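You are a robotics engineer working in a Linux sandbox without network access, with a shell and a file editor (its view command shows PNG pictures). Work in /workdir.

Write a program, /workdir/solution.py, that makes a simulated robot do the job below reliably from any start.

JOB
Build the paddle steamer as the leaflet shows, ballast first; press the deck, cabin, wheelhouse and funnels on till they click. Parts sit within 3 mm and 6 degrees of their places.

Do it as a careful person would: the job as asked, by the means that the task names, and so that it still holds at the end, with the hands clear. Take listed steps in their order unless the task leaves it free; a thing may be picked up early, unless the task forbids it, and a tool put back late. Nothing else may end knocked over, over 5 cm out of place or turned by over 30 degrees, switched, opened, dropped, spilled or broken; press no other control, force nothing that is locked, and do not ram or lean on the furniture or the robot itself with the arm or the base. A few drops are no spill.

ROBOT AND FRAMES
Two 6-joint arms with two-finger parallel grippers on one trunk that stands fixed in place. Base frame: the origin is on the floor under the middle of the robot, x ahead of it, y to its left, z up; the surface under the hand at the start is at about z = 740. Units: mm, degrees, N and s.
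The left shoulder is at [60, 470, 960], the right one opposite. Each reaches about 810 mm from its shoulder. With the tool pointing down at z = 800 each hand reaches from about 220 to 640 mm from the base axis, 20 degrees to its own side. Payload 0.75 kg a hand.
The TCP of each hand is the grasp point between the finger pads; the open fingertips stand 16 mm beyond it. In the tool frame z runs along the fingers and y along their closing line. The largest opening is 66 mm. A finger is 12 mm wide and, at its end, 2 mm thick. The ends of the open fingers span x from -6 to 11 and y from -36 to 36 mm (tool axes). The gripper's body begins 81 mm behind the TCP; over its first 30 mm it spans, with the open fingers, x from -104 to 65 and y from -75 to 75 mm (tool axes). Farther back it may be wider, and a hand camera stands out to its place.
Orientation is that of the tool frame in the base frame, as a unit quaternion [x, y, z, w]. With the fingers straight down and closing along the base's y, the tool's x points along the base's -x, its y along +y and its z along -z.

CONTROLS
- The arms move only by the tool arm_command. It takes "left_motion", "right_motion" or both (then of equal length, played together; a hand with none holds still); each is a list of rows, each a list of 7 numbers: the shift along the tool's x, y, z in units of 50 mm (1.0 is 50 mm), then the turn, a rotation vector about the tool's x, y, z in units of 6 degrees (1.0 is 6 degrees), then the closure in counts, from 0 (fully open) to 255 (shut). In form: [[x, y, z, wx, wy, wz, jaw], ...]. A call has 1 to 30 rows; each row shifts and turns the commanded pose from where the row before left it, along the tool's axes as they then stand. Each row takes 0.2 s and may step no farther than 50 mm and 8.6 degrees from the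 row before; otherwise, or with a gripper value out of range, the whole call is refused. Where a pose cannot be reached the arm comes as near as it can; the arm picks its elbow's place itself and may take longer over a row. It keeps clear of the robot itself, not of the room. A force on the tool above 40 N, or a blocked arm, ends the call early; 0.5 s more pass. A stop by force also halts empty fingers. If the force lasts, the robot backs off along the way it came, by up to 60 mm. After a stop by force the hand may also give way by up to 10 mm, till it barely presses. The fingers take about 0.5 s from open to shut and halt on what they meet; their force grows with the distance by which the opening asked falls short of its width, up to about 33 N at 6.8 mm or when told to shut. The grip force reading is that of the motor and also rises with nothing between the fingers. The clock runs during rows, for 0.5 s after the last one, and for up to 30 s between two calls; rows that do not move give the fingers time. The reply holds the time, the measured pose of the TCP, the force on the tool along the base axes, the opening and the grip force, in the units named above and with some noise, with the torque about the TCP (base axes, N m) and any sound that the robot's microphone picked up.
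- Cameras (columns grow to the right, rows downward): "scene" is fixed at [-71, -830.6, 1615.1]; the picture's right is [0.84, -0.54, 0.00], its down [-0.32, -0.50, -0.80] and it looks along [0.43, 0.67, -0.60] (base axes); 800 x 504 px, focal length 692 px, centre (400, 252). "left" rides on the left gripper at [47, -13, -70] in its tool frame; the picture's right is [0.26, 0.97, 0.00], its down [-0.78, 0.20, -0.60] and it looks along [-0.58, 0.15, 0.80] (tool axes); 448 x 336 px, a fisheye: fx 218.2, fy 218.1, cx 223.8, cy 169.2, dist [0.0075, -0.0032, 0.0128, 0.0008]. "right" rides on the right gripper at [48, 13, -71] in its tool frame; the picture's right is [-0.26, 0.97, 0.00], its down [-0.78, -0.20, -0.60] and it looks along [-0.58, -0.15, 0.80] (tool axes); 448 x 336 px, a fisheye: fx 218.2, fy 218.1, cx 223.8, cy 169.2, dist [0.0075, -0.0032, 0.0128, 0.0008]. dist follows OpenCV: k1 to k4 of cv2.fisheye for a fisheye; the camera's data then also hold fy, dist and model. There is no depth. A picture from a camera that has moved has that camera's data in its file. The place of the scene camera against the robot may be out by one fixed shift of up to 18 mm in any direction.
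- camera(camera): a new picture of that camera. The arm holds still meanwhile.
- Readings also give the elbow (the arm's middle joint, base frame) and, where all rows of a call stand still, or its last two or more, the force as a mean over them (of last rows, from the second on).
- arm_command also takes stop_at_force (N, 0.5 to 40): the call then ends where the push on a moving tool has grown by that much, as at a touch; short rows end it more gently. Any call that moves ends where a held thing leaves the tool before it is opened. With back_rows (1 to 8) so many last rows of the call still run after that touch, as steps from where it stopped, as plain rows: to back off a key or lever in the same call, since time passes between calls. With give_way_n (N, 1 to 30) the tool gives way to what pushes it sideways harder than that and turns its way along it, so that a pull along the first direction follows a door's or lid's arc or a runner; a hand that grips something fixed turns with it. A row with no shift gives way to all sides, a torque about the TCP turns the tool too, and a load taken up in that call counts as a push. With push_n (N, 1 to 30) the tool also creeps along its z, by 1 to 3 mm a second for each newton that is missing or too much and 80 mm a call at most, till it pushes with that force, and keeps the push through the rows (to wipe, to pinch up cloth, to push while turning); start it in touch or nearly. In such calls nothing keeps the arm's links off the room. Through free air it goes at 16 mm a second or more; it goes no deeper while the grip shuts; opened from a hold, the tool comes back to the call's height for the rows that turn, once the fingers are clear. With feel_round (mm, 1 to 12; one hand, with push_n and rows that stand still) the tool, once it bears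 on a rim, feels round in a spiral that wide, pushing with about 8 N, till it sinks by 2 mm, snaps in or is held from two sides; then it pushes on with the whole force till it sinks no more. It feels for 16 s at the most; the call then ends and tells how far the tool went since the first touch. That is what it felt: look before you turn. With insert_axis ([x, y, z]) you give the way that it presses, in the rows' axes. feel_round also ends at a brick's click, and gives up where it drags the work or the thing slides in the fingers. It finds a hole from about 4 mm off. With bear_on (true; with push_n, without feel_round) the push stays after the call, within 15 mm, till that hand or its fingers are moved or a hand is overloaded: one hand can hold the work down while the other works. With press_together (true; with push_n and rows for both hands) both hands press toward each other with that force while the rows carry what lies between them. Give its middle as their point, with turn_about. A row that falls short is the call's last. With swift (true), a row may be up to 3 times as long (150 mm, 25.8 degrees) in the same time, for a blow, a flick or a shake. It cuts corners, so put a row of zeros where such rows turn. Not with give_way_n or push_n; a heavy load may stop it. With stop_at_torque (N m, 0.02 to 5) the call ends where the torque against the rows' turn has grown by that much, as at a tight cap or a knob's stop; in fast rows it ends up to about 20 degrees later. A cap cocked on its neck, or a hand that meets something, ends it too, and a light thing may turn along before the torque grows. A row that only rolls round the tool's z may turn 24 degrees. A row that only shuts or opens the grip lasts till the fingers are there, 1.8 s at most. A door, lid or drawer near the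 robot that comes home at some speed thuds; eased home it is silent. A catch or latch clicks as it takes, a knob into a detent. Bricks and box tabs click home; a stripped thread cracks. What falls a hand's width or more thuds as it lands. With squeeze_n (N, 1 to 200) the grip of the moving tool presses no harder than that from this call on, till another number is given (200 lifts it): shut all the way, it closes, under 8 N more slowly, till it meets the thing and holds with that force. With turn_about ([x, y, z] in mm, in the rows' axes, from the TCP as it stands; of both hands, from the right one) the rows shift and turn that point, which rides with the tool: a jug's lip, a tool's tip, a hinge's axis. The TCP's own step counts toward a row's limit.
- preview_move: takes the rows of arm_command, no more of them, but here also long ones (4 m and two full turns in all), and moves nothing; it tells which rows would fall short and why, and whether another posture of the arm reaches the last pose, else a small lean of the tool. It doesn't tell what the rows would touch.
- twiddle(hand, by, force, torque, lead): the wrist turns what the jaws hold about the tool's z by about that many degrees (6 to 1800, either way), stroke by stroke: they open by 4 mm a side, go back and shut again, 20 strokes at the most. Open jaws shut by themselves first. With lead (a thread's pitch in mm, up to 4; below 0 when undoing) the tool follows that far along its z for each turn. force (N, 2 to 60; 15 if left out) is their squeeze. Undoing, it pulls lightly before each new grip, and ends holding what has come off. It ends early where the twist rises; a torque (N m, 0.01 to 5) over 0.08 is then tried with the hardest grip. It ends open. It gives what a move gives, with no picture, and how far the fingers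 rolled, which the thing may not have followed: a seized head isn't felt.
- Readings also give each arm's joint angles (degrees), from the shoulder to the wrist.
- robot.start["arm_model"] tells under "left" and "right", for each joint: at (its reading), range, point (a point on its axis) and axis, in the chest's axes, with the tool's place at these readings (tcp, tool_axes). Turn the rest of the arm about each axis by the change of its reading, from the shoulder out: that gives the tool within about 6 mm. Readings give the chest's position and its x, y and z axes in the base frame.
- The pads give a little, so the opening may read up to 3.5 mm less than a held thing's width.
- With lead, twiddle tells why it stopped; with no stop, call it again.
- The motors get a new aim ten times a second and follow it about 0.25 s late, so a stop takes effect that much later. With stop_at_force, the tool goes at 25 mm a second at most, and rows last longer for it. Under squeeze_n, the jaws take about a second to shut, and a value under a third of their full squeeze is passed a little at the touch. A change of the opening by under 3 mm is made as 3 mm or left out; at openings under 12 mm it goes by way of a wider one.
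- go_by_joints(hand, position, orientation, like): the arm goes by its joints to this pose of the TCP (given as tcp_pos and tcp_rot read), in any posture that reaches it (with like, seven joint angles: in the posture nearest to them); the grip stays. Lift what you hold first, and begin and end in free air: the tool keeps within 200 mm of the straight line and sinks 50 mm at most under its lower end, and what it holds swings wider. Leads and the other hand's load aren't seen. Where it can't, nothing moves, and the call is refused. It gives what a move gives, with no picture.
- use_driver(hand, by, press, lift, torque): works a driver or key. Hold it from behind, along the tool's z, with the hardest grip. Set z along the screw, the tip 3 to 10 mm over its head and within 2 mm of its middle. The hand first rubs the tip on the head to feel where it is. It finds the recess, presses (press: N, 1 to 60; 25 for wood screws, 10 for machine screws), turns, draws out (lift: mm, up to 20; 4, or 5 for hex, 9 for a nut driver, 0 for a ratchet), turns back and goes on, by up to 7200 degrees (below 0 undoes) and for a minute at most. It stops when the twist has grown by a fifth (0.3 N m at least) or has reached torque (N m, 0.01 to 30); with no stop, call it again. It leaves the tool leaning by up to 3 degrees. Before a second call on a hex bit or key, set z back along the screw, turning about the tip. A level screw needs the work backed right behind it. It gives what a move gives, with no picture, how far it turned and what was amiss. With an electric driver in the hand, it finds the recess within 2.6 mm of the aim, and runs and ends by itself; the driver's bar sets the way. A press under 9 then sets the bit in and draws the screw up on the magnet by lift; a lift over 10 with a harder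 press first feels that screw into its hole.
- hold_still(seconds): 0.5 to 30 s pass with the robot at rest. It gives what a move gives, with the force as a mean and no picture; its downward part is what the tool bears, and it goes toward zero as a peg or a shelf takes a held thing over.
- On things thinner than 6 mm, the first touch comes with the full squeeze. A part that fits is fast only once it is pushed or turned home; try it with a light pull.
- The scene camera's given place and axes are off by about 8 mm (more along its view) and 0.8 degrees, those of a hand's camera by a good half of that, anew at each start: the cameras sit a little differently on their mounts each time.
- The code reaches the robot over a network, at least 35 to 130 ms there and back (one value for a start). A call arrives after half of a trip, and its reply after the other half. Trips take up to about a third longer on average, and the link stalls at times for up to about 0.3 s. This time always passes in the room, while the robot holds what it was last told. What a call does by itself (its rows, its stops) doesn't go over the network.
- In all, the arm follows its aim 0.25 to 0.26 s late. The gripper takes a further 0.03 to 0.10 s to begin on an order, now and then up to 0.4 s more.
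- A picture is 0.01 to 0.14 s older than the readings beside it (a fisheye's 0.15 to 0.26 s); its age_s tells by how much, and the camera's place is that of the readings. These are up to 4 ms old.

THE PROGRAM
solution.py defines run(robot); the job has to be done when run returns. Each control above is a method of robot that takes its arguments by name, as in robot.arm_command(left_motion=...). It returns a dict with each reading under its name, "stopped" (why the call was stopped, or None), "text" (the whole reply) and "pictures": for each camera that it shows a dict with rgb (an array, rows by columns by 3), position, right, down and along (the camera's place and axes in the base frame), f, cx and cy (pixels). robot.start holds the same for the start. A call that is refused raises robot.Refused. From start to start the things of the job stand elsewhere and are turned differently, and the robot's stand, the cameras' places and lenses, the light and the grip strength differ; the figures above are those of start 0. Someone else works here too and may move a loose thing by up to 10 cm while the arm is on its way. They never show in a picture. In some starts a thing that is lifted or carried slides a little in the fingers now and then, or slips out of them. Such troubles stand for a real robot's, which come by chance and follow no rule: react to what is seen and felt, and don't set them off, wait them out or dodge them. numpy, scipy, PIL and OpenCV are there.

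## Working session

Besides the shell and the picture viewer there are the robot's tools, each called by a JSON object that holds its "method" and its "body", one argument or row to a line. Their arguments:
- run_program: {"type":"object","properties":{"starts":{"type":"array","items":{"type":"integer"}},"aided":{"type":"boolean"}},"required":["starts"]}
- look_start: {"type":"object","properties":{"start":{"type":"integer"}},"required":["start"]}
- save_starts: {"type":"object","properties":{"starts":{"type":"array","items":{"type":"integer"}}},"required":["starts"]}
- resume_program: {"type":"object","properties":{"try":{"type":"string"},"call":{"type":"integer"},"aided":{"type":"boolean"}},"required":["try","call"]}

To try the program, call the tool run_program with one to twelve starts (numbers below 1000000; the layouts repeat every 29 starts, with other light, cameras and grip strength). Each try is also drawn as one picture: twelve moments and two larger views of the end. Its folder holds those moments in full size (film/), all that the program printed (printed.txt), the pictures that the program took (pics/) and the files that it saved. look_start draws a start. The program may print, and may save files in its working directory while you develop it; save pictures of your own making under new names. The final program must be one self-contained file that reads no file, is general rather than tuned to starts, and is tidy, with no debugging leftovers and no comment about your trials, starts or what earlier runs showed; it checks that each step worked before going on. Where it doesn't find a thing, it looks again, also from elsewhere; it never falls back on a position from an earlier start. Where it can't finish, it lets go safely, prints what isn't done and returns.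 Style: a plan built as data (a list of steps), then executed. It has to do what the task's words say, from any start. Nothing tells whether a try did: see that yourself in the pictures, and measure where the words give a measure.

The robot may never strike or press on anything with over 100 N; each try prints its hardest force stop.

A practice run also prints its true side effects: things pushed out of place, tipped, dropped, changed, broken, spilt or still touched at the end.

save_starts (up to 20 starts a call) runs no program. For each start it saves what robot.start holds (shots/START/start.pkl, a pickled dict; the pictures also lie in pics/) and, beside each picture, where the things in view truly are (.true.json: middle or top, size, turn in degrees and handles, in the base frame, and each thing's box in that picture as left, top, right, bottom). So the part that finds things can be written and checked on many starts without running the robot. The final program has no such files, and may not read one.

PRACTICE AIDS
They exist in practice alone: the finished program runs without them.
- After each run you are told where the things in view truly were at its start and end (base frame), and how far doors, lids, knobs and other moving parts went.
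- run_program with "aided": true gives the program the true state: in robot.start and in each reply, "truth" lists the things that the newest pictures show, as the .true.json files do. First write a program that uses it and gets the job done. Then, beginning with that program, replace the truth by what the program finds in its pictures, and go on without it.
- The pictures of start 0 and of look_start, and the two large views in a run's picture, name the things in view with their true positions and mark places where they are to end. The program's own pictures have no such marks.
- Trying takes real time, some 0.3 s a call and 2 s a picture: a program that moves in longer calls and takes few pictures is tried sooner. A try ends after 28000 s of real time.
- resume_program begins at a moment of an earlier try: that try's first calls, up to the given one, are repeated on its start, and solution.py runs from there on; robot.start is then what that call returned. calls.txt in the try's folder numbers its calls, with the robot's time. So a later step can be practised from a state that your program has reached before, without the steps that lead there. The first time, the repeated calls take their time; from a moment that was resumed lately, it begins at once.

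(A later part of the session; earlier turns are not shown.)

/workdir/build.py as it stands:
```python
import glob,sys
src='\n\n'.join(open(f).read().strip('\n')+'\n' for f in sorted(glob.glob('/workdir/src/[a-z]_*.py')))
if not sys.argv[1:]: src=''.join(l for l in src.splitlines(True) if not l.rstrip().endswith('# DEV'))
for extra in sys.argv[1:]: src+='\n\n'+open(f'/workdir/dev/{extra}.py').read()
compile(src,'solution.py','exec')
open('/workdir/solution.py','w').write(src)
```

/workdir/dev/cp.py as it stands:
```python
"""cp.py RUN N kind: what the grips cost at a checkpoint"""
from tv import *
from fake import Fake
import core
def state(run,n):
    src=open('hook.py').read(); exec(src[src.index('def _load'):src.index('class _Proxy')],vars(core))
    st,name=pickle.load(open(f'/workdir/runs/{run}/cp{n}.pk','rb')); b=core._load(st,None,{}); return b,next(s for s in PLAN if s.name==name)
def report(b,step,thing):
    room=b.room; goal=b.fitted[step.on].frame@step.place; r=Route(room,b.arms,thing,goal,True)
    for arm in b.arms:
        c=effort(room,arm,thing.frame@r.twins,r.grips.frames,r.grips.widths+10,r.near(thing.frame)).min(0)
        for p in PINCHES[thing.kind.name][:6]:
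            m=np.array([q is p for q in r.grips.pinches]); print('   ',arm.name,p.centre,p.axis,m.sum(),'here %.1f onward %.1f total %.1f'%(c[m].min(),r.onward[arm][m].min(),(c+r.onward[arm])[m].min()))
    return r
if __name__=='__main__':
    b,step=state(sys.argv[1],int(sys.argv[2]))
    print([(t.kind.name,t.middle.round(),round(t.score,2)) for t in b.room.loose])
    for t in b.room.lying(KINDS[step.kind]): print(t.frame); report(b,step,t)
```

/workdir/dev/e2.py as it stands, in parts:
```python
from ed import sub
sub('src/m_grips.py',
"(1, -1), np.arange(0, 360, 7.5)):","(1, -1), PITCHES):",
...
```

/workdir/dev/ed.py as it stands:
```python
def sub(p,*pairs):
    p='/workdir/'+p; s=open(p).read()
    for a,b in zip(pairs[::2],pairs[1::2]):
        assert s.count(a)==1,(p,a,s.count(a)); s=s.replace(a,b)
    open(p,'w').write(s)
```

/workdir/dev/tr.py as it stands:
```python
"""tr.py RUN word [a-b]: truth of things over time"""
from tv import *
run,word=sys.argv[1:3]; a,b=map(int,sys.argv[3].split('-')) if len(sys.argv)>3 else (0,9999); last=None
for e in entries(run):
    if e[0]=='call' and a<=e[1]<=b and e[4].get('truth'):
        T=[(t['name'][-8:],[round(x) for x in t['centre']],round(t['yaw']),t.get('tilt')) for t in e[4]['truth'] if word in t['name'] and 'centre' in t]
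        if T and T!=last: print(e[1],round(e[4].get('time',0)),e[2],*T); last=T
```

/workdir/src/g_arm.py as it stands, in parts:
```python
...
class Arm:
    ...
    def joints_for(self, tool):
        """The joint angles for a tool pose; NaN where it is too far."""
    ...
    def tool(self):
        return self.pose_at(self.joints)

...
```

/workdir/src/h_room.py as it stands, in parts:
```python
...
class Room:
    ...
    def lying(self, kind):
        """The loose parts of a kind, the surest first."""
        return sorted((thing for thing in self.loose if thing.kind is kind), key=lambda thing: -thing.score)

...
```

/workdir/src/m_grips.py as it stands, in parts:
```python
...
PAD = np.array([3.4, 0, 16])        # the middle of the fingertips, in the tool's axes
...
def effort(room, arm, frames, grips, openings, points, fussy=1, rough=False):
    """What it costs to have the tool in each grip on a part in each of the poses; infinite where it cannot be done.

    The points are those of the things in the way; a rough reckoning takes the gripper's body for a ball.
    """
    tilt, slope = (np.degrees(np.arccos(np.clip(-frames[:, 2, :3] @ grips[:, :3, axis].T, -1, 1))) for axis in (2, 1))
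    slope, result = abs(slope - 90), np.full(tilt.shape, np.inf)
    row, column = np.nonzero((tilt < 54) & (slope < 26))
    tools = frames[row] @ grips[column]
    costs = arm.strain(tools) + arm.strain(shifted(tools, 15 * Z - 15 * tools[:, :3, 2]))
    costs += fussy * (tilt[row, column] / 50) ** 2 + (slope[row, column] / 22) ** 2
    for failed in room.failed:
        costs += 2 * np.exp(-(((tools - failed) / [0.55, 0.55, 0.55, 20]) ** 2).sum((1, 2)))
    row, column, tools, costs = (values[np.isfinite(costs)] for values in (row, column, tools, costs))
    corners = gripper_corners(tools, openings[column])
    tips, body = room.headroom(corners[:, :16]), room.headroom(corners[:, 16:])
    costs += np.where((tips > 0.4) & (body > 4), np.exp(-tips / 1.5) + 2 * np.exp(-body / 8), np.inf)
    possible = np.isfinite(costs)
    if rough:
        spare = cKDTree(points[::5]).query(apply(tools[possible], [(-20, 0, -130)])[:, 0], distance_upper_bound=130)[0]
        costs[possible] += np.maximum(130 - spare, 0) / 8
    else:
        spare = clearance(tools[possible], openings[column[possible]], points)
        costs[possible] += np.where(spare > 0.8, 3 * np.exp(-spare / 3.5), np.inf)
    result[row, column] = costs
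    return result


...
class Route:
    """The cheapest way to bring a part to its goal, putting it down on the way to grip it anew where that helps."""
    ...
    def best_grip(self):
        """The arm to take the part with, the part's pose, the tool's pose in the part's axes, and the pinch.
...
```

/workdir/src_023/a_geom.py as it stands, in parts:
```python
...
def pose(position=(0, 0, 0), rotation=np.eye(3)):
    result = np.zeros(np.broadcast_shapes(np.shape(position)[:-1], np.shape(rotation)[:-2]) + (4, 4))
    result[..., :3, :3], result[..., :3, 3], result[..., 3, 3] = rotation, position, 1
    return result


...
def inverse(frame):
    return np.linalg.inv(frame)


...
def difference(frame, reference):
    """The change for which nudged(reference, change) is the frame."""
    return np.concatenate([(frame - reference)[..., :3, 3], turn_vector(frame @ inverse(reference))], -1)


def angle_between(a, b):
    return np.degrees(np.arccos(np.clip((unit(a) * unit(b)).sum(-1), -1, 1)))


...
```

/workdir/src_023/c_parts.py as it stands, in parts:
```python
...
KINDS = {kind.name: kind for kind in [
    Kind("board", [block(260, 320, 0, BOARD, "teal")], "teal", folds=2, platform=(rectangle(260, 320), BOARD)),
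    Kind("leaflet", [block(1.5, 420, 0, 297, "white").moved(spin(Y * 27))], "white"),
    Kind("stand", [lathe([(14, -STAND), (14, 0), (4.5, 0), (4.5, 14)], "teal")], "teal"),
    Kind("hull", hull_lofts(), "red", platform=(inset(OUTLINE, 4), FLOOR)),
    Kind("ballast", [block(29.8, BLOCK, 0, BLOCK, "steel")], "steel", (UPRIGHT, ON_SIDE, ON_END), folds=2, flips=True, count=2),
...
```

```bash
cd /workdir/dev; export OMP_NUM_THREADS=1 OPENBLAS_NUM_THREADS=1; python - <<'E'
from ed import *
sub('src/m_grips.py','(tilt < 54) & (slope < 26)','(tilt < 54) & (slope < 36)',
"(slope[row, column] / 22) ** 2\n","(slope[row, column] / 22) ** 2 + 12 * (slope[row, column] > 26)\n")
E
python - <<'E'
from cp import *
for n in (477,483,490,553,643):
    b,step=state('024_start33',n); room=b.room; thing=room.lying(KINDS[step.kind])[0]
    t0=time.time(); r=Route(room,b.arms,thing,b.fitted[step.on].frame@step.place,True)
    try:
        arm,f,g,p=r.best_grip(); tool=f@g; print(n,r.cost,p.centre,angle_between(tool[:3,2],-Z),angle_between(tool[:3,1],-Z),arm.joints_for(tool),difference(inverse(tool)@f@pose(p.centre),pose(PAD))[:3],time.time()-t0)
    except Mishap as m: print(n,m)
E
cat hook.py
```

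```text
477 27.488125002483592 (0, 0, 22) 33.70114873758817 56.85987906713308 [  19.96   67.82   39.35    3.33   39.23 -105.58] [ 0.   0.  -2.5] 3.3169806003570557
483 114.90803427128688 (0, 0, 22) 38.675782074978855 114.14283562269758 [ 24.49  66.96  42.88 -25.39  36.79  81.09] [-0.   0.  -2.5] 3.1729445457458496
490 114.74035565947862 (0, 0, 22) 38.385704121322995 114.22118329844675 [ 24.31  66.76  43.15 -24.48  36.64  80.22] [ 0.   0.  -2.5] 3.034700870513916
553 29.138328308127836 (0, 0, 22) 39.67813713947098 122.74622206776637 [ 25.37  67.14  42.82 -30.09  38.   105.48] [ 0.   0.  -2.5] 3.192800760269165
643 125.18171330586013 (0, 0, 26) 34.53849597985196 122.66422713430727 [20.86 67.06 40.99 -6.34 37.77 82.84] [-0.  0. -3.] 3.296470880508423
import pickle as _pk, os as _os, time as _time
np.set_printoptions(suppress=True, precision=2, linewidth=200)
def _dump(o):
    if isinstance(o, Kind): return ('K', o.name)
    if isinstance(o, _Proxy): return ('R',)
    if isinstance(o, (Builder, Room, Arm, Thing, Pinch)):
        if id(o) in _seen: return ('ref', id(o))
        _seen.add(id(o)); return ('O', type(o).__name__, id(o), {k: _dump(v) for k, v in vars(o).items() if k not in ('views', 'sounds')})
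    if isinstance(o, list): return ('L', [_dump(x) for x in o])
    if isinstance(o, dict): return ('D', {k: _dump(v) for k, v in o.items()})
    return ('V', o)
def _load(d, robot, memo):
    if d[0] == 'K': return KINDS[d[1]]
    if d[0] == 'R': return robot
    if d[0] == 'ref': return memo[d[1]]
    if d[0] == 'O':
        o = memo[d[2]] = object.__new__(globals()[d[1]]); o.clicked = False
        for k, v in d[3].items(): setattr(o, k, _load(v, robot, memo))
        return o
    if d[0] == 'L': return [_load(x, robot, memo) for x in d[1]]
    if d[0] == 'D': return {k: _load(v, robot, memo) for k, v in d[1].items()}
    return d[1]
class _Proxy:
    def __init__(s, robot): s.robot, s.start, s.Refused, s.n, s.t, s.last = robot, robot.start, robot.Refused, 0, robot.start['time'], robot.start; s.mark, s.step = 10**6, None
    def __getattr__(s, name):
        def call(**k):
            if s.n - getattr(s, 'mark') > 260: raise _Stop
            s.n += 1; r = getattr(s.robot, name)(**k); s.t = r.get('time', s.t); s.last = r
            with open('log.pk', 'ab') as f: _pk.dump(('call', s.n, name, k, {a: b for a, b in r.items() if a != 'pictures'}), f)
            heard = [l for l in r['text'].split('\n') if any(w in l.lower() for w in ('heard', 'sound', 'click', 'thud', 'microphone'))]
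            if heard or r.get('stopped'): trace('  !', f"{r.get('stopped') or ''} {heard}"[:200])
            return r
        return call
def trace(tag, name, views=(), things=(), **k):
    f = lambda v: f'{v:.2f}' if isinstance(v, float) else ' '.join(f'{x:.1f}' if len(v) > 2 else f'{x:.2f}' for x in v) if isinstance(v, (np.ndarray, list)) and np.ndim(v) == 1 else '' if isinstance(v, np.ndarray) else str(v)
    with open('trace.txt', 'a') as o: o.write(f'{_R.n} {_R.t:.0f}s {tag} {name} ' + ' '.join(f'{a}[{f(v)}]' for a, v in k.items()) + '\n')
    with open('log.pk', 'ab') as o:
        _pk.dump(('trace', _R.n, tag, name, [dict(pic=dict(rgb=v.raw, f=v.focal[0], fy=v.focal[1], cx=v.centre[0], cy=v.centre[1], dist=v.fisheye), gains=v.arm.gains, frame=v.frame, tool=v.fingers[0][1], gap=v.gap, arm=v.arm.name) for v in views], list(things), k), o)
def checkpoint(builder, step):
    global _seen; _seen = set()
    if _R.step != step.name: _R.mark, _R.step = _R.n, step.name
    _pk.dump((_dump(builder), step.name), open(f'cp{_R.n}.pk', 'wb')); trace('==', step.name, cpu=_time.process_time() - _T0)
    if _os.path.exists('/workdir/stop.txt') and (step.name in open('/workdir/stop.txt').read().split('\n') or 'now' in open('/workdir/stop.txt').read()): raise _Stop
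class _Stop(Exception): pass
_run, _survey, _Builder, _carry = run, survey, Builder, Builder.carry_out
def run(robot):
    global _R, survey, Builder, _T0
    _R = _Proxy(robot); _T0 = _time.process_time()
    if robot.start['time'] > 5:
        path = open('/workdir/resume.txt').read().strip(); state, name = _pk.load(open(path, 'rb')); _R.n = int(path.split('cp')[-1][:-3])
        b = _load(state, _R, {}); survey = _Builder.count_parts = lambda *a: None; _Builder.__init__ = lambda s, r: vars(s).update(vars(b))
    try: _run(_R)
    except _Stop: pass
    print(f'calls {_R.n} time {_R.t:.0f} cpu {_time.process_time() - _T0:.0f}')
_aim = Builder.aim
def _biased(self, arm, step, twin):
    seat, view = _aim(self, arm, step, twin)
    return (shifted(seat, np.array(eval(open('/workdir/bias.txt').read()))) if _os.path.exists('/workdir/bias.txt') else seat), view
Builder.aim = _biased
```

```bash
cd /workdir; python build.py hook; echo /workdir/runs/024_start33/cp477.pk > resume.txt
```

```text
(no output)
```

{"method": "resume_program", "body": {
  "try": "024_start33",
  "call": 477,
  "aided": true
}}

```text
start 33: the program ran to its end; ended at 1388 s after 242 calls; force stops 0; side effects: none; picture: runs/025_start33/film.png
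truly, at the start (base frame, mm): toy steamer hull middle [482.0, 13.0, 760.0], turned -48.0 degrees; ballast block middle [540.0, 338.0, 758.0], turned -81.0 degrees; ballast block middle [540.0, 286.0, 758.0], turned 3.0 degrees; paddle wheel middle [530.0, 434.0, 774.0], turned -81.0 degrees; funnel top middle [580.0, -195.0, 755.0], turned -90.0 degrees; toy lifebuoy middle [500.0, -195.0, 760.0], turned -90.0 degrees; toy barrel middle [491.0, -424.0, 754.0], turned 88.0 degrees; funnel top middle [580.0, -275.0, 755.0], turned -90.0 degrees; toy lifebuoy middle [500.0, -275.0, 760.0], turned -90.0 degrees; toy barrel middle [241.0, -314.0, 754.0], turned 51.0 degrees; toy mast middle [610.0, -360.0, 796.0], turned -90.0 degrees; toy pennant middle [433.0, -338.0, 759.0], turned -169.0 degrees; steamer deck middle [744.0, 393.0, 761.0], turned -81.0 degrees; steamer cabin middle [631.0, 433.0, 770.0], turned -81.0 degrees; wheelhouse middle [614.0, 270.0, 763.0], turned -53.0 degrees; steamer funnel middle [572.0, -238.0, 758.0], turned -69.0 degrees
truly, at the end (base frame, mm): toy steamer hull middle [277.0, -11.0, 760.0], turned -91.0 degrees; paddle wheel middle [279.0, 106.0, 770.0], turned 89.0 degrees; funnel top middle [278.0, 20.0, 852.0], turned -47.0 degrees; toy lifebuoy middle [254.0, 54.0, 783.0], turned 75.0 degrees; toy barrel middle [297.0, -80.0, 792.0], turned -93.0 degrees; funnel top middle [277.0, -7.0, 852.0], turned -93.0 degrees; toy lifebuoy middle [303.0, 54.0, 783.0], turned 44.0 degrees; toy barrel middle [253.0, -79.0, 792.0], turned 64.0 degrees; toy mast middle [275.0, -113.0, 826.0], turned -102.0 degrees; toy pennant middle [275.0, -100.0, 859.0], turned -92.0 degrees; steamer deck middle [276.0, -35.0, 781.0], turned -91.0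 degrees; steamer cabin middle [277.0, -11.0, 800.0], turned -91.0 degrees; wheelhouse middle [276.0, -39.0, 823.0], turned -91.0 degrees; steamer funnel middle [278.0, 20.0, 831.0], turned -18.0 degrees; steamer funnel middle [277.0, -7.0, 831.0], turned -12.0 degrees; small toy parts board middle [529.0, -283.0, 751.0], turned -89.0 degrees
The paddle steamer is built.
calls 719 time 1388 cpu 32
```

```bash
cd /workdir; head -60 runs/025_start33/trace.txt | cut -c1-220; cd dev; python tr.py 024_start37 mast | tail -3;  python tr.py 024_start37 pennant | tail -2; python tr.py 024_start37 "funnel top" | tail -2
```

```text
477 916s == fore funnel cpu[0.00]
483 929s find funnel score[1.34]
486 937s last funnel score[1.34] moved[1.1 -1.1 0.6 -0.2 0.0 -0.2] cost[115.03] tilt[38.73]
489 942s touch funnel spare[2.07] rise[3.89] F[-1.8 -1.7 2.4]
492 946s grip funnel gap[17.30] width[20] miss[-1.7 -0.0 0.5 -0.3 0.1 0.0] shut[-0.7 2.6 -1.9 -0.3 0.0 0.3]
495 954s held funnel best[2] q[0.8 1.0 1.1 0.5 1.0 0.5] change[-0.1 -0.0 6.1 1.8 1.4 1.6] grip[] plumb[0.5 -0.4 0.8]
495 954s put funnel tilt[38.74] at[408.5 -440.1 750.0]
498 958s down  miss[0.6 0.3 0.6 0.0 -0.2 -0.0]
501 962s == fore funnel cpu[3.58]
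506 972s find funnel score[1.46]
510 984s last funnel score[1.46] moved[-1.5 -1.3 -1.1 -0.4 -0.2 -0.2] cost[5.10] tilt[37.64]
513 988s touch funnel spare[2.23] rise[0.25] F[-0.9 -0.7 3.1]
515 991s grip funnel gap[18.60] width[20] miss[-0.4 0.1 0.5 0.1 -0.1 -0.1] shut[0.0 0.0 0.0 -0.0 0.0 -0.0]
519 1002s held funnel best[1] q[1.4 1.4 1.4 1.4 1.2 1.2] change[-0.2 -0.2 2.6 -0.6 1.1 -0.2] grip[] plumb[-0.6 -0.0 0.8]
519 1002s put funnel tilt[53.70] at[420.0 -460.0 740.0]
522 1006s down  miss[0.7 -0.4 -0.8 -0.3 0.0 -0.1]
525 1010s == fore funnel cpu[7.52]
530 1022s find funnel score[1.39]
533 1028s last funnel score[1.30] moved[0.7 0.2 -0.3 -0.0 -0.3 1.5] cost[0.31] tilt[0.08]
536 1032s grip funnel gap[18.60] width[20] miss[-0.0 0.7 -0.8 -0.0 0.1 -0.3] shut[-1.0 -0.3 -0.1 0.1 -0.3 -0.1]
540 1044s held funnel best[0] q[1.3 1.3 1.3 0.9 1.1 1.1] change[-0.4 0.0 0.3 -0.0 -0.4 0.0] grip[] plumb[0.0 0.0 1.0]
540 1044s boat  q[0.41] length[554.98] moved[-0.5 -1.9 0.6 -0.4 0.4 -0.0] z[1.99]
540 1044s aim fore funnel off[-2.1 1.3 37.4 -0.1 -0.3 0.1]
545 1049s held funnel best[0] q[1.2 1.2 1.1 0.8 0.9 0.9] change[-0.4 -0.0 0.2 0.0 -0.3 -0.0] grip[] plumb[0.0 0.0 1.0]
545 1049s boat  q[0.42] length[575.81] moved[0.1 0.4 0.1 -0.0 0.0 -0.0] z[2.12]
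545 1049s aim fore funnel off[-0.2 -0.0 20.2 0.3 -0.2 -0.0]
545 1049s over  off[-0.2 -0.0 20.2]
546 1052s in  off[-0.8 -0.4 10.4] want[9.80]
547 1054s seat  off[0.1 0.1 2.2]
548 1054s   !  ['heard: snap'] 
548 1054s press  push[10] F[0.2 2.0 9.9] went[-0.1 0.1 -0.9 0.1 -0.0 0.0]
552 1058s boat  q[0.47] length[713.97] moved[0.7 0.4 -0.1 0.0 -0.2 -0.0] z[2.03]
552 1058s == wheelhouse cpu[12.17]
560 1078s find wheelhouse score[1.40]
564 1089s last wheelhouse score[1.33] moved[-2.0 1.3 0.3 0.1 0.2 -0.1] cost[0.59] tilt[7.41]
568 1094s grip wheelhouse gap[35.10] width[37] miss[0.2 -0.6 -0.3 0.1 -0.2 -0.1] shut[0.7 -0.1 0.0 -0.1 0.3 -0.1]
571 1102s held wheelhouse best[0] q[1.4 1.3 1.3 1.3 1.1 1.1] change[1.0 0.1 -0.1 0.0 0.4 -0.2] grip[] plumb[-0.1 -0.0 1.0]
571 1102s boat  q[0.40] length[822.07] moved[0.7 -0.4 -0.8 -0.0 0.2 0.2] z[1.19]
571 1102s aim wheelhouse off[-3.9 -0.9 32.7 -0.4 -0.3 -0.5]
577 1109s held wheelhouse best[0] q[1.4 1.3 1.3 1.3 1.1 1.1] change[1.0 0.1 -0.1 0.0 0.3 -0.1] grip[] plumb[-0.1 -0.0 1.0]
577 1109s boat  q[0.39] length[896.34] moved[-0.5 -0.4 0.2 -0.1 0.0 0.0] z[1.41]
577 1109s aim wheelhouse off[0.5 0.9 14.9 0.0 -0.3 0.0]
578 1111s over  off[0.1 -0.2 15.1]
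579 1113s in  off[-0.4 0.6 5.7] want[4.30]
580 1114s seat  off[-0.0 -0.0 1.1]
581 1115s press  push[10] F[0.3 -0.8 11.5] went[0.0 -0.2 -0.2 -0.1 -0.0 0.0]
582 1116s press  push[15] F[-1.0 0.7 12.2] went[-0.2 -0.1 -0.1 -0.1 -0.0 0.0]
583 1117s press  push[20] F[-0.5 0.9 19.8] went[-0.2 -0.1 -0.2 -0.0 0.1 0.0]
584 1118s press  push[25] F[0.0 0.3 24.8] went[-0.2 -0.2 -0.3 -0.0 0.1 0.0]
585 1119s   !  ['heard: snap'] 
585 1119s press  push[30] F[-0.1 -0.6 31.6] went[-0.5 0.3 -1.2 0.1 0.1 0.0]
589 1123s boat  q[0.41] length[1052.37] moved[-0.3 0.4 -0.3 0.1 0.1 0.0] z[1.15]
589 1123s == mast cpu[15.47]
597 1144s find mast score[1.50]
600 1153s last mast score[1.35] moved[-1.1 0.4 0.1 0.1 0.0 -0.4] cost[0.01] tilt[0.30]
604 1159s grip mast gap[11.10] width[12] miss[-0.8 0.9 -0.5 -0.2 0.1 0.0] shut[0.4 -0.2 -0.1 0.1 0.1 0.0]
607 1165s held mast best[0] q[1.1 1.0 1.0 0.7 0.8 0.5] change[1.0 -0.0 -0.2 1.1 -0.4 -0.0] grip[] plumb[-0.0 0.0 1.0]
607 1165s boat  q[0.29] length[628.66] moved[-0.9 1.4 0.2 0.2 -0.4 -0.0] z[1.38]
607 1165s aim mast off[1.9 -0.3 38.1 0.9 0.3 0.3]
613 1172s held mast best[0] q[0.9 0.9 0.9 0.7 0.7 0.5] change[0.9 -0.0 -0.1 0.8 -0.4 -0.0] grip[] plumb[-0.0 0.0 1.0]
657 1312 arm_command ('toy mast', [281, -110, 826], 148, 0)
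803 1587 arm_command ('toy mast', [282, -109, 826], 148, 3)
804 1588 arm_command ('toy mast', [281, -111, 826], 148, 0)
803 1587 arm_command (' pennant', [283, -96, 859], -90, 1)
804 1588 arm_command (' pennant', [281, -98, 859], -90, 0)
710 1408 arm_command ('nnel top', [281, -5, 852], -72, 1) ('nnel top', [281, 23, 852], -177, 0)
711 1409 arm_command ('nnel top', [281, -5, 852], -72, 0) ('nnel top', [281, 23, 852], -177, 0)
```

{"method": "run_program", "body": {
  "starts": [43,45,46,47,49,50,51,53,55,65],
  "aided": true
}}

```text
start 43: the program ran to its end; ended at 1512 s after 767 calls; force stops 0; side effects: none; picture: runs/026_start43/film.png
truly, at the start (base frame, mm): toy steamer hull middle [534.0, 1.0, 760.0], turned 2.0 degrees; ballast block middle [634.0, 287.0, 758.0], turned -18.0 degrees; ballast block middle [572.0, 288.0, 758.0], turned 74.0 degrees; paddle wheel middle [525.0, 448.0, 774.0], turned -93.0 degrees; funnel top middle [580.0, -195.0, 755.0], turned -90.0 degrees; toy lifebuoy middle [500.0, -195.0, 760.0], turned -90.0 degrees; toy barrel middle [442.0, -229.0, 762.0], turned -54.0 degrees; funnel top middle [580.0, -275.0, 755.0], turned -90.0 degrees; toy lifebuoy middle [500.0, -275.0, 760.0], turned -90.0 degrees; toy barrel middle [360.0, -320.0, 750.0], turned -92.0 degrees; toy mast middle [610.0, -360.0, 796.0], turned -90.0 degrees; toy pennant middle [444.0, -296.0, 759.0], turned 40.0 degrees; steamer deck middle [727.0, 365.0, 761.0], turned -93.0 degrees; steamer cabin middle [624.0, 427.0, 770.0], turned -93.0 degrees; wheelhouse middle [510.0, 236.0, 760.0], turned -1.0 degrees; steamer funnel middle [625.0, -206.0, 758.0], turned 85.0 degrees
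truly, at the end (base frame, mm): toy steamer hull middle [284.0, -16.0, 760.0], turned -88.0 degrees; paddle wheel middle [281.0, 101.0, 770.0], turned 92.0 degrees; funnel top middle [283.0, 16.0, 852.0], turned -44.0 degrees; toy lifebuoy middle [258.0, 48.0, 783.0], turned 77.0 degrees; toy barrel middle [308.0, -83.0, 792.0], turned 98.0 degrees; funnel top middle [284.0, -12.0, 852.0], turned -46.0 degrees; toy lifebuoy middle [306.0, 49.0, 783.0], turned 2.0 degrees; toy barrel middle [265.0, -84.0, 792.0], turned -102.0 degrees; toy mast middle [287.0, -117.0, 826.0], turned 16.0 degrees; toy pennant middle [287.0, -106.0, 859.0], turned -88.0 degrees; steamer deck middle [285.0, -40.0, 781.0], turned -88.0 degrees; steamer cabin middle [284.0, -16.0, 800.0], turned -89.0 degrees; wheelhouse middle [285.0, -44.0, 823.0], turned -89.0 degrees; steamer funnel middle [283.0, 15.0, 831.0], turned 119.0 degrees; steamer funnel middle [284.0, -12.0, 831.0], turned -70.0 degrees; small toy parts board middle [541.0, -280.0, 751.0], turned -90.0 degrees
The paddle steamer is built.
calls 767 time 1512 cpu 142

start 45: the program ran to its end; ended at 1710 s after 873 calls; force stops 0; side effects: none; picture: runs/026_start45/film.png
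truly, at the start (base frame, mm): toy steamer hull middle [470.0, -73.0, 760.0], turned 104.0 degrees; ballast block middle [521.0, 113.0, 750.0], turned -151.0 degrees; ballast block middle [555.0, 172.0, 758.0], turned -2.0 degrees; paddle wheel middle [527.0, 341.0, 774.0], turned -91.0 degrees; funnel top middle [573.0, -328.0, 755.0], turned -9.0 degrees; toy lifebuoy middle [500.0, -295.0, 760.0], turned -90.0 degrees; toy barrel middle [400.0, -335.0, 762.0], turned -111.0 degrees; funnel top middle [515.0, -241.0, 752.0], turned -66.0 degrees; toy lifebuoy middle [500.0, -375.0, 760.0], turned -90.0 degrees; toy barrel middle [412.0, -428.0, 762.0], turned -39.0 degrees; toy mast middle [610.0, -460.0, 796.0], turned -90.0 degrees; toy pennant middle [206.0, -289.0, 751.0], turned 13.0 degrees; steamer deck middle [730.0, 262.0, 761.0], turned -91.0 degrees; steamer cabin middle [627.0, 322.0, 770.0], turned -91.0 degrees; wheelhouse middle [638.0, 159.0, 763.0], turned 103.0 degrees; steamer funnel middle [615.0, -297.0, 758.0], turned -166.0 degrees
truly, at the end (base frame, mm): toy steamer hull middle [276.0, -19.0, 760.0], turned -90.0 degrees; paddle wheel middle [278.0, 97.0, 770.0], turned -90.0 degrees; toy lifebuoy middle [253.0, 46.0, 783.0], turned -90.0 degrees; toy barrel middle [254.0, -87.0, 792.0], turned -67.0 degrees; toy lifebuoy middle [301.0, 44.0, 783.0], turned 30.0 degrees; toy barrel middle [299.0, -87.0, 792.0], turned -25.0 degrees; toy mast middle [276.0, -121.0, 826.0], turned 149.0 degrees; toy pennant middle [277.0, -109.0, 859.0], turned -91.0 degrees; steamer deck middle [276.0, -43.0, 781.0], turned -90.0 degrees; steamer cabin middle [276.0, -19.0, 800.0], turned -90.0 degrees; wheelhouse middle [276.0, -47.0, 823.0],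 turned 90.0 degrees; steamer funnel middle [276.0, 12.0, 831.0], turned -33.0 degrees; steamer funnel middle [276.0, -15.0, 831.0], turned -120.0 degrees; small toy parts board middle [540.0, -380.0, 751.0], turned -90.0 degrees; large toy parts board middle [630.0, 267.0, 746.0], turned -91.0 degrees
fore ballast: the ballast is not where it was
starboard lifebuoy: the starboard lifebuoy does not go home
fore funnel: the right arm fell short: stopped in row 30 (right hand): the held thing left the tool; th
The paddle steamer is built.
calls 873 time 1710 cpu 161

start 46: the program ran to its end; ended at 1596 s after 796 calls; force stops 0; side effects: none; picture: runs/026_start46/film.png
truly, at the start (base frame, mm): toy steamer hull middle [473.0, 66.0, 760.0], turned 90.0 degrees; ballast block middle [456.0, 497.0, 750.0], turned 51.0 degrees; ballast block middle [530.0, 274.0, 758.0], turned -90.0 degrees; paddle wheel middle [534.0, 440.0, 774.0], turned -90.0 degrees; funnel top middle [551.0, -195.0, 755.0], turned 111.0 degrees; toy lifebuoy middle [500.0, -195.0, 760.0], turned -90.0 degrees; toy barrel middle [267.0, -204.0, 754.0], turned -120.0 degrees; funnel top middle [517.0, -237.0, 755.0], turned -179.0 degrees; toy lifebuoy middle [500.0, -275.0, 760.0], turned -90.0 degrees; toy barrel middle [502.0, -378.0, 762.0], turned 106.0 degrees; toy mast middle [610.0, -360.0, 796.0], turned -90.0 degrees; toy pennant middle [370.0, -387.0, 751.0], turned -104.0 degrees; steamer deck middle [740.0, 368.0, 761.0], turned -90.0 degrees; steamer cabin middle [635.0, 424.0, 770.0], turned -90.0 degrees; wheelhouse middle [597.0, 276.0, 763.0], turned -149.0 degrees; steamer funnel middle [673.0, -224.0, 758.0], turned -114.0 degrees
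truly, at the end (base frame, mm): toy steamer hull middle [273.0, -23.0, 760.0], turned -90.0 degrees; paddle wheel middle [273.0, 93.0, 770.0], turned -90.0 degrees; toy lifebuoy middle [298.0, 41.0, 783.0], turned 30.0 degrees; toy barrel middle [251.0, -91.0, 792.0], turned 151.0 degrees; toy lifebuoy middle [250.0, 42.0, 783.0], turned -30.0 degrees; toy barrel middle [295.0, -91.0, 792.0], turned -90.0 degrees; steamer deck middle [273.0, -47.0, 781.0], turned -90.0 degrees; steamer cabin middle [273.0, -23.0, 800.0], turned -90.0 degrees; wheelhouse middle [273.0, -51.0, 823.0], turned 90.0 degrees; steamer funnel middle [273.0, -19.0, 831.0], turned 23.0 degrees; steamer funnel middle [273.0, 8.0, 831.0], turned 44.0 degrees; small toy parts board middle [540.0, -280.0, 751.0], turned -90.0 degrees; large toy parts board middle [640.0, 369.0, 746.0], turned -90.0 degrees
deck: the deck is not where it was
deck: the left arm fell short: stopped in row 5 (left hand): the held thing left the tool; the c
deck: the left arm fell short: stopped in row 6 (left hand): the held thing left the tool; the c
aft funnel top: the right arm fell short: stopped in row 21 (right hand): the held thing left the tool; th
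The paddle steamer is built.
calls 796 time 1596 cpu 154

start 47: the program ran to its end; ended at 1392 s after 697 calls; force stops 1, the hardest at 61 N; side effects: none; picture: runs/026_start47/film.png
truly, at the start (base frame, mm): toy steamer hull middle [484.0, 31.0, 760.0], turned -8.0 degrees; ballast block middle [504.0, 369.0, 758.0], turned -86.0 degrees; ballast block middle [518.0, 289.0, 758.0], turned 64.0 degrees; paddle wheel middle [503.0, 465.0, 774.0], turned -86.0 degrees; funnel top middle [655.0, -238.0, 755.0], turned -172.0 degrees; toy lifebuoy middle [500.0, -195.0, 760.0], turned -90.0 degrees; toy barrel middle [487.0, -365.0, 762.0], turned -69.0 degrees; funnel top middle [598.0, -229.0, 755.0], turned 122.0 degrees; toy lifebuoy middle [500.0, -275.0, 760.0], turned -90.0 degrees; toy barrel middle [446.0, -256.0, 762.0], turned 167.0 degrees; toy mast middle [610.0, -360.0, 796.0], turned -90.0 degrees; toy pennant middle [427.0, -387.0, 759.0], turned -52.0 degrees; steamer deck middle [712.0, 407.0, 761.0], turned -86.0 degrees; steamer cabin middle [603.0, 456.0, 770.0], turned -86.0 degrees; wheelhouse middle [584.0, 309.0, 763.0], turned 173.0 degrees; steamer funnel middle [544.0, -195.0, 758.0], turned -99.0 degrees
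truly, at the end (base frame, mm): toy steamer hull middle [274.0, -16.0, 760.0], turned -92.0 degrees; paddle wheel middle [279.0, 100.0, 770.0], turned 88.0 degrees; funnel top middle [276.0, 15.0, 852.0], turned -51.0 degrees; toy lifebuoy middle [252.0, 50.0, 783.0], turned 29.0 degrees; toy barrel middle [250.0, -83.0, 792.0], turned -146.0 degrees; funnel top middle [274.0, -12.0, 852.0], turned 164.0 degrees; toy lifebuoy middle [300.0, 48.0, 783.0], turned 28.0 degrees; toy barrel middle [295.0, -85.0, 792.0], turned 91.0 degrees; toy mast middle [271.0, -118.0, 826.0], turned 13.0 degrees; toy pennant middle [272.0, -106.0, 859.0], turned -92.0 degrees; steamer deck middle [274.0, -40.0, 781.0], turned -92.0 degrees; steamer cabin middle [274.0, -16.0, 800.0], turned -92.0 degrees; wheelhouse middle [273.0, -44.0, 823.0], turned -92.0 degrees; steamer funnel middle [275.0, 15.0, 831.0], turned -164.0 degrees; steamer funnel middle [274.0, -12.0, 831.0], turned -4.0 degrees; small toy parts board middle [540.0, -280.0, 751.0], turned -90.0 degrees
deck: the deck is not where it was
aft funnel top: the right arm fell short: stopped in row 6 (right hand): the force on the tool passed its 
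The paddle steamer is built.
calls 697 time 1392 cpu 122

start 49: the program ran to its end; ended at 1401 s after 714 calls; force stops 0; side effects: none; picture: runs/026_start49/film.png
truly, at the start (base frame, mm): toy steamer hull middle [505.0, 11.0, 760.0], turned -162.0 degrees; ballast block middle [506.0, 220.0, 750.0], turned 176.0 degrees; ballast block middle [529.0, 283.0, 758.0], turned -141.0 degrees; paddle wheel middle [515.0, 436.0, 774.0], turned -90.0 degrees; funnel top middle [617.0, -232.0, 755.0], turned 166.0 degrees; toy lifebuoy middle [500.0, -195.0, 760.0], turned -90.0 degrees; toy barrel middle [418.0, -332.0, 762.0], turned 37.0 degrees; funnel top middle [546.0, -234.0, 755.0], turned -89.0 degrees; toy lifebuoy middle [500.0, -275.0, 760.0], turned -90.0 degrees; toy barrel middle [366.0, -279.0, 754.0], turned -143.0 degrees; toy mast middle [610.0, -360.0, 796.0], turned -90.0 degrees; toy pennant middle [475.0, -342.0, 759.0], turned 86.0 degrees; steamer deck middle [720.0, 363.0, 761.0], turned -90.0 degrees; steamer cabin middle [615.0, 420.0, 770.0], turned -90.0 degrees; wheelhouse middle [471.0, 509.0, 760.0], turned 51.0 degrees; steamer funnel middle [681.0, -215.0, 758.0], turned 72.0 degrees
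truly, at the end (base frame, mm): toy steamer hull middle [281.0, -20.0, 760.0], turned -90.0 degrees; paddle wheel middle [280.0, 97.0, 770.0], turned -90.0 degrees; funnel top middle [280.0, -16.0, 852.0], turned 60.0 degrees; toy lifebuoy middle [257.0, 45.0, 783.0], turned 176.0 degrees; toy barrel middle [259.0, -88.0, 792.0], turned -55.0 degrees; funnel top middle [281.0, 11.0, 852.0], turned 61.0 degrees; toy lifebuoy middle [305.0, 45.0, 783.0], turned 151.0 degrees; toy barrel middle [303.0, -87.0, 792.0], turned 158.0 degrees; toy mast middle [281.0, -122.0, 826.0], turned -166.0 degrees; toy pennant middle [281.0, -110.0, 859.0], turned -89.0 degrees; steamer deck middle [281.0, -44.0, 781.0], turned -90.0 degrees; steamer cabin middle [281.0, -20.0, 800.0], turned -90.0 degrees; wheelhouse middle [281.0, -48.0, 823.0], turned 90.0 degrees; steamer funnel middle [281.0, 11.0, 831.0], turned -175.0 degrees; steamer funnel middle [281.0, -16.0, 831.0], turned 0.0 degrees; small toy parts board middle [540.0, -280.0, 751.0], turned -90.0 degrees
aft ballast: the left arm fell short: stopped in row 5 (left hand): the held thing left the tool; the c
The paddle steamer is built.
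calls 714 time 1400 cpu 139

start 50: the program ran to its end; ended at 1655 s after 816 calls; force stops 0; side effects: none; picture: runs/026_start50/film.png
truly, at the start (base frame, mm): toy steamer hull middle [495.0, -101.0, 760.0], turned 168.0 degrees; ballast block middle [520.0, 279.0, 758.0], turned -99.0 degrees; ballast block middle [508.0, 161.0, 750.0], turned 1.0 degrees; paddle wheel middle [540.0, 373.0, 774.0], turned -99.0 degrees; funnel top middle [627.0, -319.0, 755.0], turned 177.0 degrees; toy lifebuoy middle [500.0, -295.0, 760.0], turned -90.0 degrees; toy barrel middle [444.0, -460.0, 762.0], turned -125.0 degrees; funnel top middle [665.0, -307.0, 755.0], turned 1.0 degrees; toy lifebuoy middle [500.0, -375.0, 760.0], turned -90.0 degrees; toy barrel middle [425.0, -525.0, 754.0], turned 25.0 degrees; toy mast middle [610.0, -460.0, 796.0], turned -90.0 degrees; toy pennant middle [393.0, -380.0, 759.0], turned -96.0 degrees; steamer deck middle [731.0, 269.0, 761.0], turned -99.0 degrees; steamer cabin middle [636.0, 341.0, 770.0], turned -99.0 degrees; wheelhouse middle [615.0, 213.0, 763.0], turned -99.0 degrees; steamer funnel middle [544.0, -325.0, 758.0], turned 63.0 degrees
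truly, at the end (base frame, mm): toy steamer hull middle [268.0, -13.0, 760.0], turned -91.0 degrees; paddle wheel middle [270.0, 103.0, 770.0], turned 89.0 degrees; funnel top middle [269.0, 18.0, 852.0], turned -124.0 degrees; toy lifebuoy middle [293.0, 50.0, 783.0], turned 44.0 degrees; toy barrel middle [245.0, -81.0, 792.0], turned 159.0 degrees; funnel top middle [269.0, -9.0, 852.0], turned 76.0 degrees; toy lifebuoy middle [245.0, 52.0, 783.0], turned 149.0 degrees; toy barrel middle [290.0, -81.0, 792.0], turned -53.0 degrees; steamer deck middle [268.0, -37.0, 781.0], turned -91.0 degrees; steamer cabin middle [268.0, -13.0, 800.0], turned -91.0 degrees; wheelhouse middle [268.0, -41.0, 823.0], turned -90.0 degrees; steamer funnel middle [268.0, -9.0, 831.0], turned 30.0 degrees; steamer funnel middle [269.0, 18.0, 831.0], turned 57.0 degrees; small toy parts board middle [540.0, -380.0, 751.0], turned -90.0 degrees; large toy parts board middle [632.0, 286.0, 746.0], turned -99.0 degrees
fore ballast: the left arm fell short: stopped in row 5 (left hand): the held thing left the tool; the c
aft ballast: the left arm fell short: stopped in row 30 (left hand): the held thing left the tool; the 
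aft ballast: the left arm fell short: stopped in row 16 (left hand): the held thing left the tool; the 
The paddle steamer is built.
calls 816 time 1655 cpu 163

start 51: the program ran to its end; ended at 1403 s after 706 calls; force stops 0; side effects: none; picture: runs/026_start51/film.png
truly, at the start (base frame, mm): toy steamer hull middle [470.0, 30.0, 760.0], turned 88.0 degrees; ballast block middle [534.0, 406.0, 758.0], turned -105.0 degrees; ballast block middle [548.0, 323.0, 758.0], turned -38.0 degrees; paddle wheel middle [563.0, 498.0, 774.0], turned -105.0 degrees; funnel top middle [580.0, -195.0, 755.0], turned -90.0 degrees; toy lifebuoy middle [500.0, -195.0, 760.0], turned -90.0 degrees; toy barrel middle [391.0, -406.0, 762.0], turned -78.0 degrees; funnel top middle [580.0, -275.0, 755.0], turned -90.0 degrees; toy lifebuoy middle [500.0, -275.0, 760.0], turned -90.0 degrees; toy barrel middle [443.0, -428.0, 754.0], turned -154.0 degrees; toy mast middle [610.0, -360.0, 796.0], turned -90.0 degrees; toy pennant middle [381.0, -237.0, 759.0], turned -81.0 degrees; steamer deck middle [743.0, 375.0, 761.0], turned -105.0 degrees; steamer cabin middle [656.0, 457.0, 770.0], turned -105.0 degrees; wheelhouse middle [623.0, 331.0, 763.0], turned -105.0 degrees; steamer funnel middle [663.0, -227.0, 758.0], turned -178.0 degrees
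truly, at the end (base frame, mm): toy steamer hull middle [280.0, -17.0, 760.0], turned -89.0 degrees; paddle wheel middle [280.0, 101.0, 770.0], turned -89.0 degrees; funnel top middle [280.0, 14.0, 852.0], turned 2.0 degrees; toy lifebuoy middle [305.0, 49.0, 783.0], turned 76.0 degrees; toy barrel middle [259.0, -84.0, 792.0], turned -148.0 degrees; funnel top middle [280.0, -12.0, 852.0], turned -73.0 degrees; toy lifebuoy middle [256.0, 48.0, 783.0], turned 76.0 degrees; toy barrel middle [303.0, -84.0, 792.0], turned 70.0 degrees; toy mast middle [281.0, -118.0, 826.0], turned 149.0 degrees; toy pennant middle [281.0, -106.0, 859.0], turned -90.0 degrees; steamer deck middle [280.0, -41.0, 781.0], turned -90.0 degrees; steamer cabin middle [280.0, -17.0, 800.0], turned -90.0 degrees; wheelhouse middle [280.0, -45.0, 823.0], turned 91.0 degrees; steamer funnel middle [280.0, 14.0, 831.0], turned 164.0 degrees; steamer funnel middle [280.0, -13.0, 831.0], turned -1.0 degrees; small toy parts board middle [540.0, -280.0, 751.0], turned -90.0 degrees
hull: the hull is not where it was
The paddle steamer is built.
calls 706 time 1403 cpu 124

start 53: the program ran to its end; ended at 1361 s after 699 calls; force stops 2, the hardest at 44 N; side effects: none; picture: runs/026_start53/film.png
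truly, at the start (base frame, mm): toy steamer hull middle [477.0, 6.0, 760.0], turned 37.0 degrees; ballast block middle [514.0, 275.0, 758.0], turned -89.0 degrees; ballast block middle [515.0, 205.0, 758.0], turned -89.0 degrees; paddle wheel middle [518.0, 371.0, 774.0], turned -89.0 degrees; funnel top middle [578.0, -331.0, 755.0], turned 68.0 degrees; toy lifebuoy middle [500.0, -295.0, 760.0], turned -90.0 degrees; toy barrel middle [351.0, -531.0, 754.0], turned -179.0 degrees; funnel top middle [623.0, -332.0, 755.0], turned -59.0 degrees; toy lifebuoy middle [500.0, -375.0, 760.0], turned -90.0 degrees; toy barrel middle [432.0, -534.0, 754.0], turned 78.0 degrees; toy mast middle [610.0, -460.0, 796.0], turned -90.0 degrees; toy pennant middle [316.0, -348.0, 751.0], turned -40.0 degrees; steamer deck middle [724.0, 302.0, 761.0], turned -89.0 degrees; steamer cabin middle [618.0, 357.0, 770.0], turned -89.0 degrees; wheelhouse middle [627.0, 202.0, 763.0], turned 73.0 degrees; steamer funnel middle [660.0, -295.0, 771.0], turned -90.0 degrees
truly, at the end (base frame, mm): toy steamer hull middle [276.0, -13.0, 760.0], turned -91.0 degrees; paddle wheel middle [278.0, 105.0, 770.0], turned -91.0 degrees; funnel top middle [277.0, -8.0, 852.0], turned -99.0 degrees; toy lifebuoy middle [301.0, 51.0, 783.0], turned 44.0 degrees; toy barrel middle [254.0, -80.0, 792.0], turned -167.0 degrees; funnel top middle [276.0, 18.0, 852.0], turned 45.0 degrees; toy lifebuoy middle [253.0, 52.0, 783.0], turned -60.0 degrees; toy barrel middle [297.0, -81.0, 792.0], turned 122.0 degrees; toy mast middle [275.0, -114.0, 826.0], turned 88.0 degrees; toy pennant middle [275.0, -103.0, 859.0], turned -90.0 degrees; steamer deck middle [276.0, -37.0, 781.0], turned -91.0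 degrees; steamer cabin middle [276.0, -13.0, 800.0], turned -91.0 degrees; wheelhouse middle [276.0, -41.0, 823.0], turned 90.0 degrees; steamer funnel middle [276.0, -9.0, 831.0], turned 0.0 degrees; steamer funnel middle [276.0, 18.0, 831.0], turned 25.0 degrees; small toy parts board middle [539.0, -380.0, 751.0], turned -90.0 degrees
deck: the left arm fell short: stopped in row 16 (left hand): the force on the tool passed its l
deck: the left arm fell short: stopped in row 15 (left hand): the force on the tool passed its l
The paddle steamer is built.
calls 699 time 1361 cpu 106

start 55: the program ran to its end; ended at 1382 s after 732 calls; force stops 0; side effects: none; picture: runs/026_start55/film.png
truly, at the start (base frame, mm): toy steamer hull middle [468.0, 57.0, 760.0], turned 50.0 degrees; ballast block middle [536.0, 374.0, 758.0], turned -99.0 degrees; ballast block middle [502.0, 280.0, 758.0], turned -45.0 degrees; paddle wheel middle [556.0, 469.0, 774.0], turned -99.0 degrees; funnel top middle [516.0, -156.0, 755.0], turned -87.0 degrees; toy lifebuoy middle [500.0, -195.0, 760.0], turned -90.0 degrees; toy barrel middle [244.0, -255.0, 754.0], turned -11.0 degrees; funnel top middle [580.0, -275.0, 755.0], turned -90.0 degrees; toy lifebuoy middle [500.0, -275.0, 760.0], turned -90.0 degrees; toy barrel middle [280.0, -205.0, 754.0], turned -101.0 degrees; toy mast middle [610.0, -360.0, 796.0], turned -90.0 degrees; toy pennant middle [446.0, -194.0, 759.0], turned 144.0 degrees; steamer deck middle [747.0, 364.0, 761.0], turned -99.0 degrees; steamer cabin middle [652.0, 437.0, 770.0], turned -99.0 degrees; wheelhouse middle [632.0, 308.0, 763.0], turned -99.0 degrees; steamer funnel middle [574.0, -202.0, 758.0], turned -47.0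 degrees
truly, at the end (base frame, mm): toy steamer hull middle [276.0, -15.0, 760.0], turned -91.0 degrees; paddle wheel middle [278.0, 101.0, 770.0], turned 89.0 degrees; funnel top middle [277.0, 15.0, 852.0], turned 153.0 degrees; toy lifebuoy middle [254.0, 51.0, 783.0], turned 164.0 degrees; toy barrel middle [296.0, -84.0, 792.0], turned -101.0 degrees; funnel top middle [277.0, -11.0, 852.0], turned 9.0 degrees; toy lifebuoy middle [301.0, 49.0, 783.0], turned 45.0 degrees; toy barrel middle [253.0, -82.0, 792.0], turned -28.0 degrees; toy mast middle [274.0, -117.0, 826.0], turned -45.0 degrees; toy pennant middle [274.0, -105.0, 859.0], turned -91.0 degrees; steamer deck middle [276.0, -39.0, 781.0], turned -91.0 degrees; steamer cabin middle [276.0, -15.0, 800.0], turned -91.0 degrees; wheelhouse middle [275.0, -43.0, 823.0], turned -91.0 degrees; steamer funnel middle [276.0, -11.0, 831.0], turned -141.0 degrees; steamer funnel middle [276.0, 16.0, 831.0], turned 38.0 degrees; small toy parts board middle [541.0, -280.0, 751.0], turned -90.0 degrees
starboard lifebuoy: the starboard lifebuoy does not go home
The paddle steamer is built.
calls 732 time 1382 cpu 121

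start 65: the program ran to its end; ended at 1470 s after 764 calls; force stops 0; side effects: none; picture: runs/026_start65/film.png
truly, at the start (base frame, mm): toy steamer hull middle [548.0, -12.0, 760.0], turned -69.0 degrees; ballast block middle [518.0, 299.0, 758.0], turned -84.0 degrees; ballast block middle [525.0, 230.0, 758.0], turned -84.0 degrees; paddle wheel middle [513.0, 396.0, 774.0], turned -84.0 degrees; funnel top middle [678.0, -260.0, 755.0], turned 60.0 degrees; toy lifebuoy middle [500.0, -245.0, 760.0], turned -90.0 degrees; toy barrel middle [499.0, -447.0, 762.0], turned -82.0 degrees; funnel top middle [576.0, -250.0, 755.0], turned -140.0 degrees; toy lifebuoy middle [500.0, -325.0, 760.0], turned -90.0 degrees; toy barrel middle [365.0, -465.0, 754.0], turned 61.0 degrees; toy mast middle [610.0, -410.0, 796.0], turned -90.0 degrees; toy pennant middle [368.0, -344.0, 751.0], turned -116.0 degrees; steamer deck middle [724.0, 345.0, 761.0], turned -84.0 degrees; steamer cabin middle [614.0, 390.0, 770.0], turned -84.0 degrees; wheelhouse middle [575.0, 225.0, 763.0], turned -124.0 degrees; steamer funnel middle [633.0, -286.0, 758.0], turned -100.0 degrees
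truly, at the end (base frame, mm): toy steamer hull middle [277.0, -12.0, 760.0], turned -89.0 degrees; paddle wheel middle [276.0, 105.0, 770.0], turned -89.0 degrees; funnel top middle [278.0, -7.0, 852.0], turned -178.0 degrees; toy lifebuoy middle [302.0, 53.0, 783.0], turned 75.0 degrees; toy barrel middle [256.0, -80.0, 792.0], turned -96.0 degrees; funnel top middle [277.0, 19.0, 852.0], turned 100.0 degrees; toy lifebuoy middle [253.0, 53.0, 783.0], turned 135.0 degrees; toy barrel middle [300.0, -80.0, 792.0], turned 179.0 degrees; toy mast middle [278.0, -114.0, 826.0], turned 149.0 degrees; toy pennant middle [278.0, -102.0, 859.0], turned -90.0 degrees; steamer deck middle [277.0, -36.0, 781.0], turned -90.0 degrees; steamer cabin middle [277.0, -12.0, 800.0], turned -90.0 degrees; wheelhouse middle [277.0, -40.0, 823.0], turned 90.0 degrees; steamer funnel middle [277.0, 19.0, 831.0], turned -137.0 degrees; steamer funnel middle [277.0, -8.0, 831.0], turned 155.0 degrees; small toy parts board middle [541.0, -330.0, 751.0], turned -90.0 degrees
The paddle steamer is built.
calls 764 time 1470 cpu 128
```

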